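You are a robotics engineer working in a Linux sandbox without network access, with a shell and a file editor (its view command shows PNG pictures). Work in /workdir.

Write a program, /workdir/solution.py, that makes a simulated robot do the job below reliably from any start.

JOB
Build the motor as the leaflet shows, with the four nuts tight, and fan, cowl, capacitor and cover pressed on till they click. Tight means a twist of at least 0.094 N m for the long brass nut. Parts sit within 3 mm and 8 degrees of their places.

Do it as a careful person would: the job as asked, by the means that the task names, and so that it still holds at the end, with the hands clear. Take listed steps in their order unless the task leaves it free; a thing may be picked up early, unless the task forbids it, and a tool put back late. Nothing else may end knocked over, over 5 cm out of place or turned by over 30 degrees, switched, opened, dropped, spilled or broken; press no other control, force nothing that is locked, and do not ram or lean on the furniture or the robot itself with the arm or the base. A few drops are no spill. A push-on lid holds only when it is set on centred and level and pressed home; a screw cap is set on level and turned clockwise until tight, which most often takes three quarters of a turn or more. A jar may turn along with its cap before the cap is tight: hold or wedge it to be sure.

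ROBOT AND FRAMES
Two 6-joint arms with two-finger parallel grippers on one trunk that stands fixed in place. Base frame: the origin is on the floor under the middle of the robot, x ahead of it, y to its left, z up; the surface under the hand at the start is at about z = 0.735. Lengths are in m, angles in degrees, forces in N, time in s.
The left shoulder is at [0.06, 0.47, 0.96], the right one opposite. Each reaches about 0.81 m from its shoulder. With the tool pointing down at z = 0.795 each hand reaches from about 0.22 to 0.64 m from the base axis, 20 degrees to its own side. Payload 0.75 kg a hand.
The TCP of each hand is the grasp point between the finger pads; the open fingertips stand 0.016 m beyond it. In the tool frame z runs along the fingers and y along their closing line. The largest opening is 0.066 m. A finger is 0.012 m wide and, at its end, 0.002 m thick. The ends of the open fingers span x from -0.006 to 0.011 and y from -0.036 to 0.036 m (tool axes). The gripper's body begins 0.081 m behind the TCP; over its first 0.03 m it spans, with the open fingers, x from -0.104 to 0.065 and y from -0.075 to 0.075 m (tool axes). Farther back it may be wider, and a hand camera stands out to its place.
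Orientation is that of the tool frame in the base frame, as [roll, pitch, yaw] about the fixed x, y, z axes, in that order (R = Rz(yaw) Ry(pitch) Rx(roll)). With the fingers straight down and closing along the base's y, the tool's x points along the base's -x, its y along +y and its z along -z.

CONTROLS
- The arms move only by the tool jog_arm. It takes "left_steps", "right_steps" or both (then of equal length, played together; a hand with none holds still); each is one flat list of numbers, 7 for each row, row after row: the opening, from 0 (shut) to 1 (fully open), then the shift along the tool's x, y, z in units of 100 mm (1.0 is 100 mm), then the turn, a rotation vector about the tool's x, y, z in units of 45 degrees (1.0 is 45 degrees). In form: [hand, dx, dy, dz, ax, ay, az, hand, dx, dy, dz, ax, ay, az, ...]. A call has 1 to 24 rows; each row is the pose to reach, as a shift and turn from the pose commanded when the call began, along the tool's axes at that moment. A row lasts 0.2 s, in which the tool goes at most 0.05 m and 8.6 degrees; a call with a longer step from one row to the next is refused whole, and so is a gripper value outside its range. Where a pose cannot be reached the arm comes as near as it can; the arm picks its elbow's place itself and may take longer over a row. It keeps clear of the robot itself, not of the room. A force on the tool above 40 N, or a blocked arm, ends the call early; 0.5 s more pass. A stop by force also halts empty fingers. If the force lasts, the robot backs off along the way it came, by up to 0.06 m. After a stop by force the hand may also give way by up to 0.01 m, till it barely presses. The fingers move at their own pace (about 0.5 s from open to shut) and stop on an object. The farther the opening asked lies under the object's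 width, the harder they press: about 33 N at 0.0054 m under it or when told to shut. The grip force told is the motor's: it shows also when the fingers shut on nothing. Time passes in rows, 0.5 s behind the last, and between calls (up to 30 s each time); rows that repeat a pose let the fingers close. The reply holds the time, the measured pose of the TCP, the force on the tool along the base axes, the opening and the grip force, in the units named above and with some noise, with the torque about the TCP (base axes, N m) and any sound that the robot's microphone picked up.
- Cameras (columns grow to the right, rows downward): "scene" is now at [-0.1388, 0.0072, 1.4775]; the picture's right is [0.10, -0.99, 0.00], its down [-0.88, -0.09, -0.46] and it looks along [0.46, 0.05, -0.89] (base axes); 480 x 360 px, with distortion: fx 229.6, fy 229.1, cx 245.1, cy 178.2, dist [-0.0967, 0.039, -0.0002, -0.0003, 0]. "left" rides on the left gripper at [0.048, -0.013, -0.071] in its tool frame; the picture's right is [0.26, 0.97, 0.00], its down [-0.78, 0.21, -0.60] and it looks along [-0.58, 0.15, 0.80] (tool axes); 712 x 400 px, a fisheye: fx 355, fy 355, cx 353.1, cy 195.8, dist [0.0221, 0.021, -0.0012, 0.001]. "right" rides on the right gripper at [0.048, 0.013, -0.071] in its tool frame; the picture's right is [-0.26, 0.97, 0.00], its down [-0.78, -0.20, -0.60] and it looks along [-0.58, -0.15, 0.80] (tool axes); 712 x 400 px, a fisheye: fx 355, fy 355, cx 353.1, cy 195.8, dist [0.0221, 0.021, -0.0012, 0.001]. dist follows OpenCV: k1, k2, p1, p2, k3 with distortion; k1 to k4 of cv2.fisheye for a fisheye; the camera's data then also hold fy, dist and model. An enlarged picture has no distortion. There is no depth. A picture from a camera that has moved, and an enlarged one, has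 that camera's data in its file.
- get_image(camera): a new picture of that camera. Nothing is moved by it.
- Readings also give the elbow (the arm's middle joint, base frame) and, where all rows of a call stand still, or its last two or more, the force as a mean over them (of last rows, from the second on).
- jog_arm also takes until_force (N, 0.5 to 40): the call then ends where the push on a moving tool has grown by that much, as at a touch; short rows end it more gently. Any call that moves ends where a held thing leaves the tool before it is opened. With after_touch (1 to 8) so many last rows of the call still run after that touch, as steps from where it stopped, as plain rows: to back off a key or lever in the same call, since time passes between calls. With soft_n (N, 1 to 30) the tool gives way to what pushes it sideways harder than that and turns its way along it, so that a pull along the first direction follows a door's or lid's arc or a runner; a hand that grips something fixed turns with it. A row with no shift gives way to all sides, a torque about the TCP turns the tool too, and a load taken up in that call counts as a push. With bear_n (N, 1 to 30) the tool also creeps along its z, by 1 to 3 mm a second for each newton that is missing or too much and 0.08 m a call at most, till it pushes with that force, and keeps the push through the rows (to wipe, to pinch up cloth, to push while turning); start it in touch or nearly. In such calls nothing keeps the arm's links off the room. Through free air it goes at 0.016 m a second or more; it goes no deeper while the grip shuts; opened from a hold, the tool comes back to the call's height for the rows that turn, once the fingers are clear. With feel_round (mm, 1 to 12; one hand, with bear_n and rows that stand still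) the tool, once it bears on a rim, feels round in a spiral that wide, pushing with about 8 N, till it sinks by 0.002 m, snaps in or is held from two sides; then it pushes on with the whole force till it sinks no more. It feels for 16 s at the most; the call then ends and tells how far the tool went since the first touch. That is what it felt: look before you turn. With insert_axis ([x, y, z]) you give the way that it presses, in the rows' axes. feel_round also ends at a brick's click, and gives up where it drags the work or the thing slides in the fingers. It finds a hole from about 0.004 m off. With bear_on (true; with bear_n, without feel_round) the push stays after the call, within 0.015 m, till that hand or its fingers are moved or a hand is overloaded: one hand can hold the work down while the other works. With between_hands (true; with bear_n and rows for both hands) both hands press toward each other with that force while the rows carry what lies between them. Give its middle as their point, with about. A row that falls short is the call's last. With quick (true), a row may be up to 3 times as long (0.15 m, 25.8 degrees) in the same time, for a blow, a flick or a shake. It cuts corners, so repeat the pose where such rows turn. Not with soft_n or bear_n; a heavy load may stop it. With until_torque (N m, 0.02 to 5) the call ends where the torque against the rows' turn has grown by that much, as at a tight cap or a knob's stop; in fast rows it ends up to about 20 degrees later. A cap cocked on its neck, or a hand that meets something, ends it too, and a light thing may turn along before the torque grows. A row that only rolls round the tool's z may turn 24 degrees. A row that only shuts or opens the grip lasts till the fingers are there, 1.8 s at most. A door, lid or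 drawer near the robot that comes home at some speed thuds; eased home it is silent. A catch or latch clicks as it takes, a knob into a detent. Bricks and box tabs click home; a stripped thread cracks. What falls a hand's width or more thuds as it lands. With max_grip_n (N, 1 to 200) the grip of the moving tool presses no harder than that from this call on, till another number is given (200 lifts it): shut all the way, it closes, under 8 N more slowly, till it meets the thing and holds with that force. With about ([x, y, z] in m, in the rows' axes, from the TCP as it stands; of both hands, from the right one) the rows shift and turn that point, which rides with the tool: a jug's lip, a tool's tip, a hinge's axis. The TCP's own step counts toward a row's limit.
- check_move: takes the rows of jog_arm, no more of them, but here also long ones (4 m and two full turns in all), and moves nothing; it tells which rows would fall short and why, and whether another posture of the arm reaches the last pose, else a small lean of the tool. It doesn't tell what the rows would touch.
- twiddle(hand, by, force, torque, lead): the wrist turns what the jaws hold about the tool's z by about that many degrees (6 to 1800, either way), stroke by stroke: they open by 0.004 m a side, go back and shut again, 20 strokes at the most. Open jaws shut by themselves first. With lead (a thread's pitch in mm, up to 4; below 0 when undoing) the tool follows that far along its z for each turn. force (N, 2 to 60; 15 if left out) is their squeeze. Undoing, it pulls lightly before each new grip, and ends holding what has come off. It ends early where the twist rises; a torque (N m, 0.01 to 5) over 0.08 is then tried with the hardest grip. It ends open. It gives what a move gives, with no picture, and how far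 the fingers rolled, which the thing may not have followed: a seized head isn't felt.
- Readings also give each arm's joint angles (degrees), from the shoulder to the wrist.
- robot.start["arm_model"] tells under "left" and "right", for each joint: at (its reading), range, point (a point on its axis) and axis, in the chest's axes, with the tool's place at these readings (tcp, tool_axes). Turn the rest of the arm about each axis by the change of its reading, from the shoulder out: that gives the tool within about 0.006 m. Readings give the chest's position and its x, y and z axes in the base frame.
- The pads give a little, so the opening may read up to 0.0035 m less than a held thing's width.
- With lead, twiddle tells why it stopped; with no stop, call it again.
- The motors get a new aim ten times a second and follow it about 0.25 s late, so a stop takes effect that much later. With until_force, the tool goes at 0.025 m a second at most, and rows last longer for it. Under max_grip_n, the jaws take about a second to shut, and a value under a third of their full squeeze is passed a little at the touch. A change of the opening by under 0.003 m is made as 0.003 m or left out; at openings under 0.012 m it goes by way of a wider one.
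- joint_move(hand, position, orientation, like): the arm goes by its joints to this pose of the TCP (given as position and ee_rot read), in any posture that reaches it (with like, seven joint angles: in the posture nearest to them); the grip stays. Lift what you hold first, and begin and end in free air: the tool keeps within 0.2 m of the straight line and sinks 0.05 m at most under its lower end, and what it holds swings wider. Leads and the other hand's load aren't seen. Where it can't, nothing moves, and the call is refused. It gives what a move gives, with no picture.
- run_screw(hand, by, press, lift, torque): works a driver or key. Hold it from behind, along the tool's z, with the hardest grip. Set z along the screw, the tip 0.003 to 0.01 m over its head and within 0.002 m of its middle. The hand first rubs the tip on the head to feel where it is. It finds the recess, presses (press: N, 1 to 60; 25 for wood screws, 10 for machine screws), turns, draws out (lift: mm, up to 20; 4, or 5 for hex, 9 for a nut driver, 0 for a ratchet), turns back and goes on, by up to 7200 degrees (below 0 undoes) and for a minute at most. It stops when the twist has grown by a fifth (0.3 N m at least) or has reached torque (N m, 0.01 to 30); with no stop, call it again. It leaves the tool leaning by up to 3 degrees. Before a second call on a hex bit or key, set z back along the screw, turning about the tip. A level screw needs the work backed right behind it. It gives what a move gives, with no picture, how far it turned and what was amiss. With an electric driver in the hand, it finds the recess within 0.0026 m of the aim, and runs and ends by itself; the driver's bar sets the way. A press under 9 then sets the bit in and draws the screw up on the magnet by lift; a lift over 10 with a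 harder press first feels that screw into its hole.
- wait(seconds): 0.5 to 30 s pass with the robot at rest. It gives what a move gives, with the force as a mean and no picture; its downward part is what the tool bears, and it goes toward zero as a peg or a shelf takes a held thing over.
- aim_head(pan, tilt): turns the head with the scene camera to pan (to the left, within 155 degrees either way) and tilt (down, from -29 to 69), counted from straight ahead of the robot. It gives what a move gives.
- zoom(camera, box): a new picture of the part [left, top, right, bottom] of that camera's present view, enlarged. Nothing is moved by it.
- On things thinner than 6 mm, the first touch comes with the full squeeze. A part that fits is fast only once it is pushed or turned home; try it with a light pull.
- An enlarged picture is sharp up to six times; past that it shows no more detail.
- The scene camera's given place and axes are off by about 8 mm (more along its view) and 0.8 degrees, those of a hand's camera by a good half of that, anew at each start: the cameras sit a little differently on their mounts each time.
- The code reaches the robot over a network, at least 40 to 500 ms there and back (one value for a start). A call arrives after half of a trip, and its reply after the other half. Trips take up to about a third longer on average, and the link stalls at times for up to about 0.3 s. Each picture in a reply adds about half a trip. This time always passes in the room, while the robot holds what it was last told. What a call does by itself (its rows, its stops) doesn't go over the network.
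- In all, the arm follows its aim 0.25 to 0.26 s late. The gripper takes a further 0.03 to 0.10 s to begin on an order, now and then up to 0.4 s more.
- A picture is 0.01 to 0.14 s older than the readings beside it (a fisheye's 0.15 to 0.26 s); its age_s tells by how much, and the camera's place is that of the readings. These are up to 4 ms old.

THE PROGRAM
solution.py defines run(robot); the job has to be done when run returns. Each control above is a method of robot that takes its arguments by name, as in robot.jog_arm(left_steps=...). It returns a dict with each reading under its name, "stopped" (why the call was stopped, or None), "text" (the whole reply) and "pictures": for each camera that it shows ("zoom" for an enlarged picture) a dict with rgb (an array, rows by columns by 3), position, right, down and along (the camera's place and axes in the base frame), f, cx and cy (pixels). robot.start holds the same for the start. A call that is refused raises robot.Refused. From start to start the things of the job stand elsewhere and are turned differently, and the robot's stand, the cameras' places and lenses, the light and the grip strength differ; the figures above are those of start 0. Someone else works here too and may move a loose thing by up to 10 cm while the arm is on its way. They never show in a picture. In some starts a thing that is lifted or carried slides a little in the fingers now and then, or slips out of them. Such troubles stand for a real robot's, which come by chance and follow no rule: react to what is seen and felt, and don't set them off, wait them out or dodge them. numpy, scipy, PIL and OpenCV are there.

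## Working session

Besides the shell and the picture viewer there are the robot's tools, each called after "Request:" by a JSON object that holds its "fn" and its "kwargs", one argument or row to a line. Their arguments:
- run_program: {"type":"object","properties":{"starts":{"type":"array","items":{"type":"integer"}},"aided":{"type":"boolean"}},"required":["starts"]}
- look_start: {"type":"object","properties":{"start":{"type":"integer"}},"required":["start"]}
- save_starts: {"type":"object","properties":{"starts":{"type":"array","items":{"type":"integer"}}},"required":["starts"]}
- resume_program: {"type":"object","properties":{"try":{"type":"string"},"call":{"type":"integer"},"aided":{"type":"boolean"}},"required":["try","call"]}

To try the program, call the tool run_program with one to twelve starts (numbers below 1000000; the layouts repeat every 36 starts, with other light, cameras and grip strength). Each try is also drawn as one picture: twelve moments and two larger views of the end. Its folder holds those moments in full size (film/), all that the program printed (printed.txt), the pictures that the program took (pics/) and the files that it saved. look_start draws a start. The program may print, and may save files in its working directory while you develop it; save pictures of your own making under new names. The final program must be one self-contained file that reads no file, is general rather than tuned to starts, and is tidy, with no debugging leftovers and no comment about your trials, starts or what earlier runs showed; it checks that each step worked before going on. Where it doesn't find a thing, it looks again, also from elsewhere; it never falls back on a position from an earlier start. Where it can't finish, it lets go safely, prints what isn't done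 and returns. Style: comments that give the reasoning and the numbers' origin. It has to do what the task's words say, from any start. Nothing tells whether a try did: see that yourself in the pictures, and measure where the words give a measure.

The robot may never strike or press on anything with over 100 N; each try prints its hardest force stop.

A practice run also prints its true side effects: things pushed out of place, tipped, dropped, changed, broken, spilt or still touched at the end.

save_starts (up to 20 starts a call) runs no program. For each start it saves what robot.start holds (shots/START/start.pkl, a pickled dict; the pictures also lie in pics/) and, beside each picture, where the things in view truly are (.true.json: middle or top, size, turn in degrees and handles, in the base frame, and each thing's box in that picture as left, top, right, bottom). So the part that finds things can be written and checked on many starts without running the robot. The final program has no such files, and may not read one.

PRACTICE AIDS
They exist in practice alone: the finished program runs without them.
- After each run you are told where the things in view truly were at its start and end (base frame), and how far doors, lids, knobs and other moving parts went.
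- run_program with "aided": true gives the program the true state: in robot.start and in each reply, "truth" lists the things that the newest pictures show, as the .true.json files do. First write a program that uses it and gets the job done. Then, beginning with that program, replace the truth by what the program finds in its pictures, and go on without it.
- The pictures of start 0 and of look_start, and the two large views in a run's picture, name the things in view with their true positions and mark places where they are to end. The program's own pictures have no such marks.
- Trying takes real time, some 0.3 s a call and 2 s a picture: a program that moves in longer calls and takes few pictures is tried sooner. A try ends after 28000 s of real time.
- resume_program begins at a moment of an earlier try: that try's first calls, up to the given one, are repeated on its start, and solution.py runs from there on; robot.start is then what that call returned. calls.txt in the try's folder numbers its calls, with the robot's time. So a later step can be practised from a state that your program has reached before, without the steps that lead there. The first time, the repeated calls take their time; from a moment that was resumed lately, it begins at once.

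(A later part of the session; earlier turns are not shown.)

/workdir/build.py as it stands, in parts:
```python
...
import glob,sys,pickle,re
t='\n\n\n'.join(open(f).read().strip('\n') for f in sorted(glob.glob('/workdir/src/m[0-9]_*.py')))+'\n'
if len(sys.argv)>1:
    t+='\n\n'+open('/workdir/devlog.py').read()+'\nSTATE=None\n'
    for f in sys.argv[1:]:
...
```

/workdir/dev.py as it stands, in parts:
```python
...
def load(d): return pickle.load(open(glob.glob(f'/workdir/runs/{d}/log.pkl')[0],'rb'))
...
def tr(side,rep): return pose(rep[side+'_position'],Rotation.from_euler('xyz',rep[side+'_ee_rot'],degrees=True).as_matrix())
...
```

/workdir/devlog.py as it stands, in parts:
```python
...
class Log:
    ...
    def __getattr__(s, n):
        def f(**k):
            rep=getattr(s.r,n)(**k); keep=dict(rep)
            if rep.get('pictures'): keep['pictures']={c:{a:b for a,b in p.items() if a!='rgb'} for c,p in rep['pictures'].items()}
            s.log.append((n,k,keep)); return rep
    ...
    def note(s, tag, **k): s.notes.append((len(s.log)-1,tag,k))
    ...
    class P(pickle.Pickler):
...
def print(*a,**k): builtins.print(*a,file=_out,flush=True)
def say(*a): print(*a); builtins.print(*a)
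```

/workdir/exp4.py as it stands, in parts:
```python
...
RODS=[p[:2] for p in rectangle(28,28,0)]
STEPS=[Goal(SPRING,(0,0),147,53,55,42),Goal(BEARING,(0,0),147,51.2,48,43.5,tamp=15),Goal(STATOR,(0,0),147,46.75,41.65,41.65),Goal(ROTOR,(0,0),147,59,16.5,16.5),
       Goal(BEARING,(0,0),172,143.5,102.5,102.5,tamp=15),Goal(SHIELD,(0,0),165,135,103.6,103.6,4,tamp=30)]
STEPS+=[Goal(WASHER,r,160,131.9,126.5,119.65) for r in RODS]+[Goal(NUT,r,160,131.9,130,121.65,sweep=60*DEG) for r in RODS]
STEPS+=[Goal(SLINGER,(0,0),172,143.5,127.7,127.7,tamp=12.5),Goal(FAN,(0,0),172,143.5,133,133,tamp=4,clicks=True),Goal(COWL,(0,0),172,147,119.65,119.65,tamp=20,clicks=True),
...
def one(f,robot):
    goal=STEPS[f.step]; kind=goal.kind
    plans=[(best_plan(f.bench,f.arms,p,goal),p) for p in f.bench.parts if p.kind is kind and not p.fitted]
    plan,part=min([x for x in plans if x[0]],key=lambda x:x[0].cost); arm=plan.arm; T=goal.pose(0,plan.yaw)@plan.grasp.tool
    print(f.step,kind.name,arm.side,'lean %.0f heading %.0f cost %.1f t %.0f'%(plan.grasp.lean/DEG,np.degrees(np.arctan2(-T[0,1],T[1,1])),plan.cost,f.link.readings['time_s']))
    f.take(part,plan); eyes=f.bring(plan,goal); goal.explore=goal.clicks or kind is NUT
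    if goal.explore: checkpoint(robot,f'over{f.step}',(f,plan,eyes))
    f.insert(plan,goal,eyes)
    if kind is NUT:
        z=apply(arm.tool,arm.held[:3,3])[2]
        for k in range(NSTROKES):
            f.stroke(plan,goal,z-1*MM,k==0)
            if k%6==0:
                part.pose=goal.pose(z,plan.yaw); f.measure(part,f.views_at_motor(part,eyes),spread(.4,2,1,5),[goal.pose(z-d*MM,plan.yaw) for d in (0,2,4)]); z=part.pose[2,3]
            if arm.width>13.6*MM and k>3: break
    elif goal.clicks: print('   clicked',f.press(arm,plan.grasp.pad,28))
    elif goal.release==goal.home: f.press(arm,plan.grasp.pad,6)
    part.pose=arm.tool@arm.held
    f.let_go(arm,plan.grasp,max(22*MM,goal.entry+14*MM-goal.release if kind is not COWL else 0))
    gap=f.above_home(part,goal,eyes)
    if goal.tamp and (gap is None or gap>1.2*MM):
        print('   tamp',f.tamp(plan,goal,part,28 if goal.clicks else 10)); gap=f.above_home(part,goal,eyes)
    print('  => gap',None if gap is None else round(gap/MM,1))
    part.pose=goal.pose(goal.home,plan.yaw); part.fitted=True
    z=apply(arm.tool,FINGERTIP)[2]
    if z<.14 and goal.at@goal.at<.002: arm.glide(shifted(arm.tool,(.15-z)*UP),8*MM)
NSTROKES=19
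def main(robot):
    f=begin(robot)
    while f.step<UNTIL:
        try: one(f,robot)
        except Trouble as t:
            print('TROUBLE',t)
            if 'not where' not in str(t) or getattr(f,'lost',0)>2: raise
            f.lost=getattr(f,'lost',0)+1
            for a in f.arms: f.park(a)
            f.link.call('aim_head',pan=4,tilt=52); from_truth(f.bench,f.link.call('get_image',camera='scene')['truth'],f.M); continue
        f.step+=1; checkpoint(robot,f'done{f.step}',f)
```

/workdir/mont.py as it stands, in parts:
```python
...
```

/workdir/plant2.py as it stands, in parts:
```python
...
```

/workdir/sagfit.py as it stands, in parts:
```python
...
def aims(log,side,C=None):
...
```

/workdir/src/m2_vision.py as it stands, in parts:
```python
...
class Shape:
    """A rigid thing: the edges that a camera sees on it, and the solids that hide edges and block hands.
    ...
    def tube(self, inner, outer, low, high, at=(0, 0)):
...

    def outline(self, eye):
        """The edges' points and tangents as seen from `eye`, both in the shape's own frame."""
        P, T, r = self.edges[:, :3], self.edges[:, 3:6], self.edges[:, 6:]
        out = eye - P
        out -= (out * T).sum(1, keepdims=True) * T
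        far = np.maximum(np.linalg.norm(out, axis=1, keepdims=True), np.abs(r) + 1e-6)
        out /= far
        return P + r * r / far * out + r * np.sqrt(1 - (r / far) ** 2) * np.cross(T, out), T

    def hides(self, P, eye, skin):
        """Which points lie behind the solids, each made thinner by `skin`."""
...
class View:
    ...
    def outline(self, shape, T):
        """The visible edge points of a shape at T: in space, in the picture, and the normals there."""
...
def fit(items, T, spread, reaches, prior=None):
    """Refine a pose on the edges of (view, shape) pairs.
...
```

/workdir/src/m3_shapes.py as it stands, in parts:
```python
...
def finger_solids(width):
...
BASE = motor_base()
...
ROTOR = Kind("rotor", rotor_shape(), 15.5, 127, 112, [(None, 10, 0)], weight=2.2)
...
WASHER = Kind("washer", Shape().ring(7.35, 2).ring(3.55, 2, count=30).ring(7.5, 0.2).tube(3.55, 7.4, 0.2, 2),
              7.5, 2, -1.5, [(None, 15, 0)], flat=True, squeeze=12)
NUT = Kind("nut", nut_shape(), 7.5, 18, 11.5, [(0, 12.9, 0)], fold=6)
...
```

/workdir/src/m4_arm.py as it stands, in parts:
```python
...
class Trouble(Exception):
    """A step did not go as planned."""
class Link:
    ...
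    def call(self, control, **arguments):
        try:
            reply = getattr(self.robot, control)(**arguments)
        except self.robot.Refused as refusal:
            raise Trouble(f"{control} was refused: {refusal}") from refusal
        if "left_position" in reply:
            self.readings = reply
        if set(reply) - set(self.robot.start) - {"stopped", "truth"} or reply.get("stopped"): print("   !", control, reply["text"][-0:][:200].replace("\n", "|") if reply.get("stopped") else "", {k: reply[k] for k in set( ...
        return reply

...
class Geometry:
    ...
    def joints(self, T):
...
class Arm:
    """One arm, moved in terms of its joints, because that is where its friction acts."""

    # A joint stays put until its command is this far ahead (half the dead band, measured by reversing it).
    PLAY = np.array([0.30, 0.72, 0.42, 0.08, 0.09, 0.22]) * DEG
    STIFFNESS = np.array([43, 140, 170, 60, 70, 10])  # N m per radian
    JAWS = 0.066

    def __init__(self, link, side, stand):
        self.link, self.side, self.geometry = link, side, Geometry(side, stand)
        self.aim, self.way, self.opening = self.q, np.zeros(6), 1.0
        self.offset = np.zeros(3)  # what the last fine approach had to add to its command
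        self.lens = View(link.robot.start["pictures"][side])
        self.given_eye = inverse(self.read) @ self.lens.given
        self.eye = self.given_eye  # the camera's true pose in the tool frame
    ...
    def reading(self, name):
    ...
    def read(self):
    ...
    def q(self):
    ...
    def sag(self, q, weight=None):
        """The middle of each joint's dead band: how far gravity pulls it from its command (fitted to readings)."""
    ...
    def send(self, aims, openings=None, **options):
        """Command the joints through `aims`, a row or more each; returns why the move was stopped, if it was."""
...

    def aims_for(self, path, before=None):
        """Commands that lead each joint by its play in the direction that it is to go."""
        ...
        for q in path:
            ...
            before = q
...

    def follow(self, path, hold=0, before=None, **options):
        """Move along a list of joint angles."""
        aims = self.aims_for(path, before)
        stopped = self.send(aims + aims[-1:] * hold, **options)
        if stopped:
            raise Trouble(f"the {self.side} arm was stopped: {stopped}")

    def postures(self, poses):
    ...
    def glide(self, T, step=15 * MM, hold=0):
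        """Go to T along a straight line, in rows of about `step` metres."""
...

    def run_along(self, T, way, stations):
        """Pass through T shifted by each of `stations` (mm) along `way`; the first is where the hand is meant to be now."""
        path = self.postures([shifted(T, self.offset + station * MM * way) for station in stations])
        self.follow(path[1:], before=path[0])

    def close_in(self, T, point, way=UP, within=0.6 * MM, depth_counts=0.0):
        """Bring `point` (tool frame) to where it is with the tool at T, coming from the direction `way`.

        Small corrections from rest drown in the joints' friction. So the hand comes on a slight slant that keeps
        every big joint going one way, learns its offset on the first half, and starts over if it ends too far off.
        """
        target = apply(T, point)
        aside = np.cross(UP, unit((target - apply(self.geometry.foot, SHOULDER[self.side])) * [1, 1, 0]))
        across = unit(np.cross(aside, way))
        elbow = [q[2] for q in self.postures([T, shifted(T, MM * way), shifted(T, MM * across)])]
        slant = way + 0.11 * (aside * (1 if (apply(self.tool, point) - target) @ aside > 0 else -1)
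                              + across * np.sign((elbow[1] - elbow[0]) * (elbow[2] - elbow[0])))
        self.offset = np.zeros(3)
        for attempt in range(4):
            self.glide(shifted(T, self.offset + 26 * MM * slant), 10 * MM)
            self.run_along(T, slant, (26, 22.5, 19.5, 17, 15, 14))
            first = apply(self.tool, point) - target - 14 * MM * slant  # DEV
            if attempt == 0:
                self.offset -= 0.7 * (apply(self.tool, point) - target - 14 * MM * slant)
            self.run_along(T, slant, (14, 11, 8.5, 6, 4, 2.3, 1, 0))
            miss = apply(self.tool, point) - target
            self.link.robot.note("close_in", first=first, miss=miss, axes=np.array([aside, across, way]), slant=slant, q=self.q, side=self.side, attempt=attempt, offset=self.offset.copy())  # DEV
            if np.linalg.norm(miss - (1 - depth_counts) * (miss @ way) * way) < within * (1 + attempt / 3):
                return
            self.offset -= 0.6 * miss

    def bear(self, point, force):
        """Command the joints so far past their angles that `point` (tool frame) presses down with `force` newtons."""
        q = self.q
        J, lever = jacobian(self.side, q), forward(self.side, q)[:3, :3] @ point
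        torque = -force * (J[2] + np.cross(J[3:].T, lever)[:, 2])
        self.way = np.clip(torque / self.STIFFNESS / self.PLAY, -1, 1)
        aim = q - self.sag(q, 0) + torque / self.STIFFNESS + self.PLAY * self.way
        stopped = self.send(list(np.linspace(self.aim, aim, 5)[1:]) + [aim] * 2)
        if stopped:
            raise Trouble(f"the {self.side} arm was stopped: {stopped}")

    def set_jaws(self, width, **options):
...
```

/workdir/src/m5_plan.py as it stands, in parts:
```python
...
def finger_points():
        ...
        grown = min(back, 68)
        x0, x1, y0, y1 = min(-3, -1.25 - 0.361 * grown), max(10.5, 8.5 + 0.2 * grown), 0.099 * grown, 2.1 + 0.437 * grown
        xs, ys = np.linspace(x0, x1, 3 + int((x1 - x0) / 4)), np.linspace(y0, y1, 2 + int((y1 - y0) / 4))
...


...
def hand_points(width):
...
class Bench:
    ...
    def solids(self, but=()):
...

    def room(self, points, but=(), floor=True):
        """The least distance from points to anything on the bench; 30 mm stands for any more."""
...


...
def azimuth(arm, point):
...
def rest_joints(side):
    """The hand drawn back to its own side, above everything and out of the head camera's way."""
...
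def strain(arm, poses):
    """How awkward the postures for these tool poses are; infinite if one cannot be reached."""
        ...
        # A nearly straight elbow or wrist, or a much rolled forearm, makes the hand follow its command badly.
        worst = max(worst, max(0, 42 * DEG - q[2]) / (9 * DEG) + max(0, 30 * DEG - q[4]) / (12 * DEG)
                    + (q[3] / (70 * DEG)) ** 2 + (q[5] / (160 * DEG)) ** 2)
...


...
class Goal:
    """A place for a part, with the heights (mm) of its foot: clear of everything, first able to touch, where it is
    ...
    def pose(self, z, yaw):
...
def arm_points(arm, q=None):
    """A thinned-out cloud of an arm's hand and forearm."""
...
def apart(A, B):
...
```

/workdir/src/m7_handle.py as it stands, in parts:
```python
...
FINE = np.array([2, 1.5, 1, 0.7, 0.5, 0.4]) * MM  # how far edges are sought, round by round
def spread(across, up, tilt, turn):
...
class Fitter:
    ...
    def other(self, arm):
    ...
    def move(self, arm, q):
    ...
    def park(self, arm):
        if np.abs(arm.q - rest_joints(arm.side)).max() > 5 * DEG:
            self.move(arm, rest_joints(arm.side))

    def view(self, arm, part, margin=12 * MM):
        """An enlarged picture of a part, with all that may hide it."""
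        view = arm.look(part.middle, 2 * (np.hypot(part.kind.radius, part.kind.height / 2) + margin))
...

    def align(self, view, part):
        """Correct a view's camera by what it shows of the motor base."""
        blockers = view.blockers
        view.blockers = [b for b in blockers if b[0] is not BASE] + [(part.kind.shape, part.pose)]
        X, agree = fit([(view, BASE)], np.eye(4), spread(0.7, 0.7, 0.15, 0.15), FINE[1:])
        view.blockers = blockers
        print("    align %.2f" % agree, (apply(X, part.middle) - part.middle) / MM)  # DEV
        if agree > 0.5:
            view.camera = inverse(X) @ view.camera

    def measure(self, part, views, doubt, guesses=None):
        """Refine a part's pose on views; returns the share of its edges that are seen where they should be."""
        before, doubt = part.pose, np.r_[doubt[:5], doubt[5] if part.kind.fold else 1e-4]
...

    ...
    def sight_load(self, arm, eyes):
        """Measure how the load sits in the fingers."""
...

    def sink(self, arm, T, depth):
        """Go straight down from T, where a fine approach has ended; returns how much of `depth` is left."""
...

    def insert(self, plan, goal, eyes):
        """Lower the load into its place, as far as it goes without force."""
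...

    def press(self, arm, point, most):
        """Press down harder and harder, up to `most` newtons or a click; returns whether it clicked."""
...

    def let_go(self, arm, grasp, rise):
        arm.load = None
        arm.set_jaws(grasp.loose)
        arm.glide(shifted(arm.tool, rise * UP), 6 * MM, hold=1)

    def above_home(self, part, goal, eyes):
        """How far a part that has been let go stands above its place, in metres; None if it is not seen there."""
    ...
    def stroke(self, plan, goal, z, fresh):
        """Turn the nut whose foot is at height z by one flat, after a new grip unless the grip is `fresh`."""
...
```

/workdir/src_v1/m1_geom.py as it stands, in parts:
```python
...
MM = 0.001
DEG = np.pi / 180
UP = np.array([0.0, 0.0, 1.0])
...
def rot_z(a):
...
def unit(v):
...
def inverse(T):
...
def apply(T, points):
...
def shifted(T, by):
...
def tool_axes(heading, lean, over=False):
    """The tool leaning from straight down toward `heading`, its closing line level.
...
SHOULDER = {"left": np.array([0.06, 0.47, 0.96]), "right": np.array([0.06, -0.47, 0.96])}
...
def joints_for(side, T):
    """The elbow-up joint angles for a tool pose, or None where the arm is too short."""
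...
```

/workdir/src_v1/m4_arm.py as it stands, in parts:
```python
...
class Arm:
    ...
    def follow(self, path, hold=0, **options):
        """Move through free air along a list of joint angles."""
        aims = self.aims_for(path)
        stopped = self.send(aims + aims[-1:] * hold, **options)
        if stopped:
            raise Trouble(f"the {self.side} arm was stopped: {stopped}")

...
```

View /workdir/tmp/m.png

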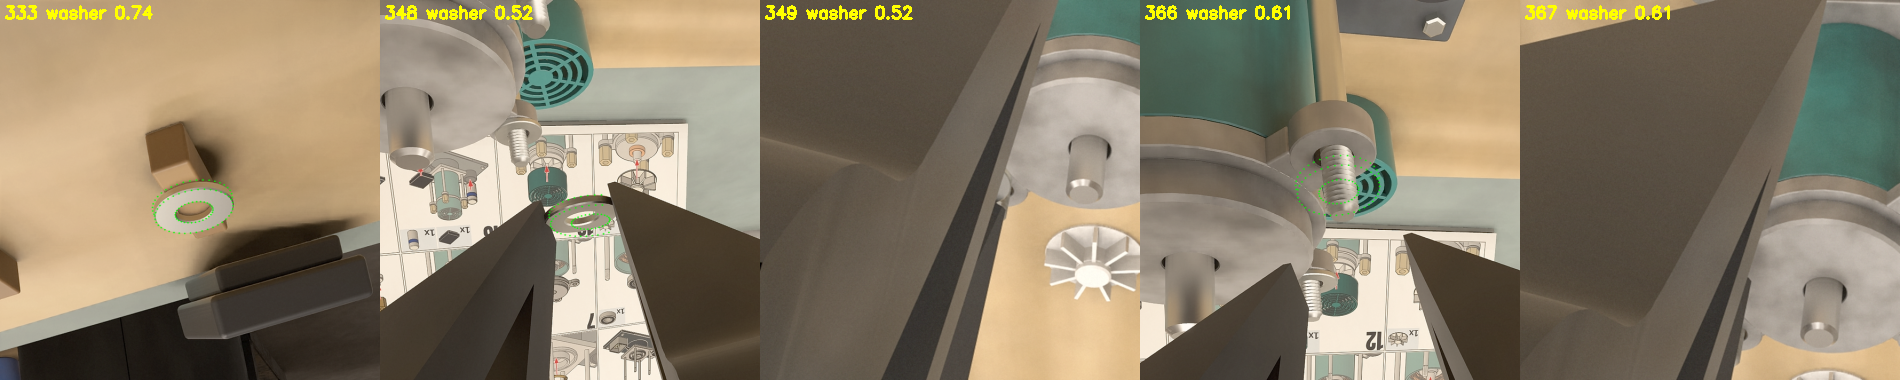

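```bash
cd /workdir; cat >> dev.py <<'E'
def state(run,name):
    import base64,zlib,io
    log,notes=load(run); k=[n for n in notes if n[1]=='checkpoint' and n[2]['name']==name][-1]
    class U(pickle.Unpickler):
        def persistent_load(s,p): return None if p[0]=='robot' else globals()[p[1]] if p[0]=='g' else np.zeros(p[1],p[2]) if p[0]=='z' else pickle.loads(p[1])
    return U(io.BytesIO(zlib.decompress(base64.b64decode(k[2]['state'])))).load(),log,notes
E
cat > tmp/v.py <<'E'
import sys; sys.path.insert(0,'/workdir')
from dev import *
f,log,notes=state('014_start1','done7'); L,R=f.arms
n=[n for n in notes if n[1]=='view' and n[0]==349][0]; print(n[2]['camera'][:3,2:].T, n[2]['T'][:3,3])
f.link.readings=dict(log[349-3][2]); print([ (i,log[i][0]) for i in range(342,350)])
for i in range(341,348): print(i,np.degrees(joints_for('left',tr('left',log[i][2]))).round())
f.link.readings=dict(log[345][2])
part=[p for p in f.bench.parts if p.kind is WASHER and not p.fitted][0]; part.pose=n[2]['T']
arm=L; middle=part.middle; toward=azimuth(arm,middle); hand=hand_points(.066)[::2]; keep=arm_points(R)
bl=[(s,inverse(T)) for s,T in [*f.bench.solids([part]),(finger_solids(R.width),R.tool)]]
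for turn in range(-75,76,15):
  row=[]
  for steep in range(20,71,10):
    sight=rot_z(toward+turn*DEG)@[np.sin(steep*DEG),0,-np.cos(steep*DEG)]; eye=middle-sight*.2; P=[]
    for oa in (18,30,42):
        Rr=tool_axes(toward+turn*DEG,(steep-oa)*DEG); T=pose(eye-Rr@arm.eye[:3,3],Rr); P.append((strain(arm,[T]),oa,T))
    c,_,T=min(P,key=lambda p:p[:2])
    if c==np.inf: row.append('      --      '); continue
    local=apply(inverse(part.pose),eye); Q=WASHER.shape.outline(local)[0]; Q=apply(part.pose,Q[~WASHER.shape.hides(Q,local,1e-4)])
    h=np.any([s.hides(apply(b,Q),apply(b,eye),-.5*MM) for s,b in bl],0).mean()
    row.append('%4.1f h%.1f a%3.0f '%(c,h,apart(arm_points(arm,arm.geometry.joints(T)),keep)/MM))
  print('%4.0f'%(toward/DEG+turn),'|'.join(row))
E
python3 tmp/v.py
```

```text
[[-0.01 -0.7  -0.71]
 [ 0.02  0.22  0.33]] [-0.03  0.03  0.17]
[(342, 'jog_arm'), (343, 'jog_arm'), (344, 'jog_arm'), (345, 'jog_arm'), (346, 'jog_arm'), (347, 'jog_arm'), (348, 'zoom'), (349, 'zoom')]
341 [  1. -15. 106.  -0.  89.   1.]
342 [  1. -15. 106.  -0.  89.   1.]
343 [  1. -15. 106.  -0.  89.   1.]
344 [  1. -15. 106.  -0.  89.   1.]
345 [  1. -15. 106.  -0.  89.   1.]
346 [  1. -15. 106.  -0.  89.   1.]
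347 [-26.  35.  46.  -9.  98.  78.]
-119       --      |      --      |      --      |      --      | 1.4 h0.0 a 25 | 0.8 h0.0 a 56 
-104       --      |      --      | 0.3 h0.0 a 20 | 0.2 h0.0 a 16 | 0.3 h0.0 a 28 | 0.5 h0.0 a 56 
 -89       --      | 0.2 h0.0 a 14 | 0.1 h0.0 a 13 | 0.1 h0.0 a 10 | 0.2 h0.0 a 30 | 0.4 h0.0 a 57 
 -74       --      | 0.1 h0.0 a  6 | 0.1 h0.0 a  9 | 0.1 h0.0 a  5 | 0.1 h0.0 a 29 | 0.3 h0.0 a 47 
 -59       --      | 0.0 h0.0 a  2 | 0.0 h0.0 a  4 | 0.0 h0.0 a  6 | 0.0 h0.0 a 25 | 0.1 h0.0 a 27 
 -44       --      | 0.0 h0.0 a  2 | 0.0 h0.0 a  4 | 0.0 h0.0 a  2 | 0.0 h0.0 a 10 | 0.0 h0.0 a  5 
 -29  2.0 h1.0 a  2 | 0.0 h0.1 a  4 | 0.0 h0.0 a  1 | 0.0 h0.0 a  4 | 0.0 h0.0 a  4 | 0.1 h0.0 a  5 
 -14  1.9 h1.0 a  3 | 0.0 h1.0 a  4 | 0.0 h0.3 a  3 | 0.1 h0.0 a  2 | 0.1 h0.0 a  3 | 0.3 h0.0 a  5 
   1       --      | 0.1 h1.0 a  2 | 0.1 h0.3 a  2 | 0.1 h0.0 a  3 | 0.2 h0.0 a  2 | 0.4 h0.0 a  9 
  16       --      | 0.2 h0.1 a  4 | 0.2 h0.0 a  2 | 0.2 h0.0 a  3 | 0.3 h0.0 a  5 | 0.5 h0.0 a  8 
  31       --      | 2.0 h0.0 a  1 | 0.7 h0.0 a  3 | 0.3 h0.0 a  3 | 0.4 h0.0 a  7 | 0.5 h0.0 a 12 
```

```bash
cd /workdir; cat > ed.py <<'E'
def sub(f,a,b,n=1):
    t=open(f).read(); assert t.count(a)>=1,(f,a); open(f,'w').write(t.replace(a,b) if n==0 else t.replace(a,b,n))
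def between(f,a,b,new):
    t=open(f).read(); i=t.index(a); j=t.index(b,i) if b else len(t); open(f,'w').write(t[:i]+new+t[j:])
M1,M2,M3,M4,M5,M6,M7=['/workdir/src/'+x for x in ('m1_geom.py','m2_vision.py','m3_shapes.py','m4_arm.py','m5_plan.py','m6_bench.py','m7_handle.py')]
E
python3 - <<'E'
from ed import *
sub(M2,'''    def outline(self, eye):''','''    def add(self, other, T):
        """Take in another shape that stands upright at T."""
        R, p = T[:3, :3], T[:3, 3]
        self.edges = np.vstack([self.edges, np.c_[apply(T, other.edges[:, :3]), other.edges[:, 3:6] @ R.T, other.edges[:, 6]]])
        self.tubes += [np.r_[apply(T, [*tube[:2], 0])[:2], tube[2:4], tube[4:] + p[2]] for tube in other.tubes]
        self.hulls += [np.c_[hull[:, :3] @ R.T, hull[:, 3] + hull[:, :3] @ R.T @ p] for hull in other.hulls]
        return self

    def outline(self, eye):''')
sub(M5,"x0, x1, y0, y1 = min(-3, -1.25 - 0.361 * grown), max(10.5, 8.5 + 0.2 * grown),","x0, x1, y0, y1 = min(-3, -1.25 - 0.39 * grown), max(10.5, 8.5 + 0.24 * grown),")
sub(M5,"max(0, 42 * DEG - q[2]) / (9 * DEG)","max(0, 52 * DEG - q[2]) / (11 * DEG)")
sub(M5,'''    def room(self''','''    def motor(self):
        """The base with all that is fitted, as one shape."""
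        shape = Shape().add(BASE, np.eye(4))
        for part in self.parts:
            if part.fitted:
                shape.add(part.kind.shape, part.pose)
        return shape

    def room(self''')
sub(M4,'''        if set(reply) - set''','''        if False and set(reply) - set''')
between(M4,"        if False and set(reply)","        return reply",'''        odd = {k: v for k, v in reply.items() if k not in self.robot.start and k != "truth" and not any(w in k for w in ("allow a turn", "it has an f", "mean force"))}  # DEV
        if odd: print("   !", control, odd)  # DEV
''')
between(M4,"    def run_along(","    def bear(",'''    def run_along(self, T, way, stations):
        """Pass through T shifted by each of `stations` (mm) along `way`; the first is where the hand is meant to be now."""
        path = self.postures([shifted(T, self.offset + station * MM * way) for station in stations])
        # A joint that hardly moves gets little lead, or it would be pulled along.
        self.way = np.tanh((path[-1] - path[0]) / abs(stations[-1] - stations[0]) / (0.006 * DEG))
        self.drive([q - self.sag(q) + self.PLAY * self.way for q in path[1:]])

    def close_in(self, T, point, way=UP, within=0.6 * MM, depth_counts=0.0):
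        """Bring `point` (tool frame) to where it is with the tool at T, coming from the direction `way`.

        Small corrections from rest drown in the joints' friction. So the hand comes on a slight slant that keeps
        every big joint going one way, learns its offset on the first half, and starts over if it ends too far off.
        """
        target = apply(T, point)
        aside = np.cross(UP, unit((target - apply(self.geometry.foot, SHOULDER[self.side])) * [1, 1, 0]))
        across = unit(np.cross(aside, way))
        slants = [way + 0.11 * (aside * (1 if (apply(self.tool, point) - target) @ aside > 0 else -1) + k * across) for k in (0, 1, -1)]
        end, *starts = self.postures([T] + [shifted(T, 12 * MM * slant) for slant in slants])
        slant = slants[np.argmax([min(2 * abs(q - end)[1], abs(q - end)[2], 0.9 * DEG) for q in starts])]
        self.offset = np.zeros(3)
        for attempt in range(4):
            self.glide(shifted(T, self.offset + 26 * MM * slant), 10 * MM)
            self.run_along(T, slant, (26, 22.5, 19.5, 17, 15, 14))
            first = apply(self.tool, point) - target - 14 * MM * slant
            if attempt == 0:
                self.offset -= 0.6 * first
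            self.run_along(T, slant, (14, 11, 8.5, 6, 4, 2.3, 1, 0))
            miss = apply(self.tool, point) - target
            self.link.robot.note("close_in", first=first, miss=miss, axes=np.array([aside, across, way]), slant=slant, q=self.q, side=self.side, attempt=attempt, offset=self.offset.copy())  # DEV
            if miss @ way > 7 * MM:
                self.glide(shifted(T, 26 * MM * slant), 10 * MM)
                raise Trouble(f"something is in the {self.side} hand's way")
            if np.linalg.norm(miss - (1 - depth_counts) * (miss @ way) * way) < within * (1 + attempt / 3):
                return
            self.offset -= 0.5 * miss

''')
sub(M4,'''        aims = self.aims_for(path, before)
        stopped = self.send(aims + aims[-1:] * hold, **options)
        if stopped:
            raise Trouble(f"the {self.side} arm was stopped: {stopped}")
''','''        aims = self.aims_for(path)
        self.drive(aims + aims[-1:] * hold)
''')
sub(M4,"def follow(self, path, hold=0, before=None, **options):","def follow(self, path, hold=0):")
sub(M4,'''    def aims_for(''','''    def drive(self, aims, openings=None):
        """As send, where no stop is expected."""
        stopped = self.send(aims, openings)
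        if stopped:
            raise Trouble(f"the {self.side} arm was stopped: {stopped}")

    def aims_for(''')
sub(M4,'''        stopped = self.send(list(np.linspace(self.aim, aim, 5)[1:]) + [aim] * 2)
        if stopped:
            raise Trouble(f"the {self.side} arm was stopped: {stopped}")
''','''        self.drive(list(np.linspace(self.aim, aim, 4)[1:]) + [aim])
        self.link.robot.note("bear", q=q, aim=aim, point=point, force=force, side=self.side)  # DEV
''')
sub(M4,'''        self.way = np.clip(torque / self.STIFFNESS / self.PLAY, -1, 1)
        aim = q - self.sag(q, 0) + torque / self.STIFFNESS + self.PLAY * self.way''','''        self.way = np.clip(torque / self.FIRMNESS / self.PLAY, -1, 1)
        aim = q - self.sag(q, 0) + torque / self.FIRMNESS + self.PLAY * self.way''')
sub(M4,'''    JAWS = 0.066''','''    FIRMNESS = np.array([43, 270, 230, 90, 100, 13])
    JAWS = 0.066''')
sub(M7,'''            self.move(arm, rest_joints(arm.side))
''','''            self.move(arm, rest_joints(arm.side))
        if not arm.load and arm.opening < 1:
            arm.set_jaws(arm.JAWS)
''')
between(M7,"    def align(","    def measure(",'''    def align(self, view, part):
        """Correct a view's camera by what it shows of the motor."""
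        blockers = view.blockers
        motor = [BASE] + [p.kind.shape for p in self.bench.parts if p.fitted]
        view.blockers = [b for b in blockers if not any(b[0] is shape for shape in motor)] + [(part.kind.shape, part.pose)]
        X, agree = fit([(view, self.bench.motor())], np.eye(4), spread(0.6, 0.6, 0.12, 0.12), FINE[1:])
        view.blockers = blockers
        print("    align %.2f" % agree, (apply(X, part.middle) - part.middle) / MM)  # DEV
        if agree > 0.5:
            view.camera = inverse(X) @ view.camera

''')
between(M7,"    def sink(","    def press(",'''    def sink(self, arm, T, floor):
        """Go straight down from T, where a fine approach has ended, till the load's foot is at height `floor` or it
        is held up; returns how high above `floor` it ends."""
        foot = arm.held[:3, 3]
        top = now = apply(arm.tool, foot)[2]
        gone, free = 0.0, arm.borne
        while now - floor > 0.6 * MM:
            # The arm gives about 1 mm for 1.7 N, so 6 mm at a time cannot build up much force unnoticed.
            step = np.clip(now - floor + 0.5 * MM, 2 * MM, 6 * MM)
            arm.run_along(T, -UP, np.linspace(gone, gone + step, 4) / MM)
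            gone, before, now = gone + step, now, apply(arm.tool, foot)[2]
            print("    sink", apply(arm.tool, foot) / MM, "short %.1f" % ((gone - top + now) / MM), arm.reading("contact_force"))  # DEV
            free = min(free, arm.borne)
            if before - now > 0.6 * step:
                top = now + gone
            elif gone - (top - now) > (3 if arm.borne > free + 4 else 6.5) * MM:
                break
        return now - floor

    def insert(self, plan, goal, eyes):
        """Lower the load into its place, as far as it goes without force."""
        arm = plan.arm
        self.sight_load(arm, eyes)
        for attempt in range(5):
            T = goal.pose(goal.entry + 2.5 * MM, plan.yaw) @ inverse(arm.held)
            arm.close_in(T, arm.held[:3, 3])
            self.sight_load(arm, eyes)
            if np.linalg.norm(arm.load.pose[:2, 3] - goal.at) > (0.9 + 0.15 * attempt) * MM:
                continue
            left = self.sink(arm, T, goal.release)
            if left < 2 * MM or getattr(goal, "explore", False):
                return
            arm.glide(goal.pose(goal.entry + 28 * MM, plan.yaw) @ inverse(arm.held), 6 * MM)
            self.sight_load(arm, eyes)
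        raise Trouble(f"the {goal.kind.name} does not go in")

''')
sub(M7,'''        arm.set_jaws(grasp.loose)
        arm.glide(shifted(arm.tool, rise * UP), 6 * MM, hold=1)
''','''        arm.set_jaws(grasp.loose)
        self.link.call("wait", seconds=0.5)
        arm.glide(shifted(arm.tool, rise * UP), 6 * MM, hold=1)
''')
sub('devlog.py',"rep=getattr(s.r,n)(**k); keep=dict(rep)","t0=time.time(); rep=getattr(s.r,n)(**k); keep=dict(rep); keep['real']=time.time()-t0")
sub('exp4.py',"Goal(NUT,r,160,131.9,130,121.65","Goal(NUT,r,160,131.9,127.6,121.65")
sub('exp4.py',"Goal(ROTOR,(0,0),147,59,16.5,16.5)","Goal(ROTOR,(0,0),147,59,17,17)")
sub('exp4.py',"172,143.5,102.5,102.5","172,144,103.2,103.2")
sub('exp4.py',"    print(f.step,kind.name","    say(f.step,kind.name")
sub('exp4.py',"    print('  => gap'","    say('  => gap'")
sub('exp4.py',"print('TROUBLE',t)","say('TROUBLE',t)")
sub('exp4.py',"f.stroke(plan,goal,z-1*MM,k==0)","f.stroke(plan,goal,max(z-.5*MM,goal.home),k==0)")
sub('exp4.py',"            if arm.width>13.6*MM and k>3: break","            if arm.width>13*MM and k>3: tight+=1\n            if tight>=2: break")
sub('exp4.py',"        z=apply(arm.tool,arm.held[:3,3])[2]\n","        z=apply(arm.tool,arm.held[:3,3])[2]; tight=0\n")
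sub('exp4.py',"if k%6==0:","if k%12==0:")
sub('exp4.py',"NSTROKES=19","NSTROKES=44")
E
python3 plant2.py 0 10 & python3 plant2.py 14 13; wait
```

```text
14 [0.44 0.  ] 29s wave r35/45 8 | bear l40/-45 6 | stat l25/-90 2 | roto l25/-53 1 | bear l20/-53 1 | top  l20/-68 1 | wash r30/53 2 | wash r25/90 2 | wash r10/52 0 | wash r25/90 2 | nut l20/-15 1 | nut r20/83 2 | nut r10/82 0 | nut r20/75 2 | slin l20/-53 1 | fan l25/-45 1 | cowl r20/53 0 | capa l25/-60 1 | cove r15/90 2
0 [0.39 0.05] 39s wave l40/-135 6 | bear l40/-135 5 | stat l5/-83 0 | roto l10/-53 0 | bear l0/-53 0 | top  l15/-22 1 | wash r30/60 2 | wash r30/98 3 | wash r10/53 1 | wash r25/90 2 | nut l0/-15 0 | nut r25/90 2 | nut r15/90 1 | nut r20/83 2 | slin l0/-53 0 | fan r20/52 1 | cowl r25/60 1 | capa l10/-75 0 | cove r15/90 2
10 [0.49 0.05] 19s wave l35/-45 6 | bear l35/-45 7 | stat l25/-0 2 | roto l25/-45 1 | bear l20/-45 1 | top  l20/-23 1 | wash l30/-90 3 | wash r45/23 5 | wash r25/52 2 | wash r40/75 4 | nut l20/-15 1 | nut l10/-15 0 | nut r30/75 2 | slin l20/-45 1 | fan r35/52 3 | cowl r40/52 3 | capa l20/-60 1 | cove r25/90 2
13 [ 0.49 -0.05] 42s wave l40/-45 4 | bear l40/-45 4 | stat l50/-90 6 | roto l45/-67 4 | bear l40/-53 3 | top  l50/-83 6 | wash r30/45 2 | wash r20/15 2 | wash r5/45 0 | wash r20/75 5 | nut r35/75 3 | nut r20/75 3 | nut NONE | nut NONE | slin l40/-53 3 | fan r15/45 2 | cowl r20/45 0 | capa l40/-75 4 | cove r15/90 2
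```

```bash
cd /workdir; ls; wc -l src/*.py exp4.py setup0.py devlog.py build.py
```

```text
an1.py
an10.py
an11.py
an2.py
an3.py
an4.py
an5.py
an6.py
an7.py
an8.py
an9.py
ba0.py
ba1.py
base1.py
build.py
ci.py
dev.py
devlog.py
ed.py
ef.py
exp1.py
exp2.py
exp3.py
exp4.py
exp5.py
exp6.py
exp7.py
exp8.py
fing.py
kerr.py
kfit.py
kfit2.py
kin.py
lib0.py
mont.py
parts1.py
pics
plant.py
plant2.py
pr.sh
prof.py
runs
sagfit.py
setup0.py
shots
showv.py
solution.py
src
src_v1
st2.py
start0
stiff.py
tmp
  126 src/m1_geom.py
  291 src/m2_vision.py
  164 src/m3_shapes.py
  281 src/m4_arm.py
  310 src/m5_plan.py
   41 src/m6_bench.py
  208 src/m7_handle.py
   65 exp4.py
   12 setup0.py
   43 devlog.py
   15 build.py
 1556 total
```

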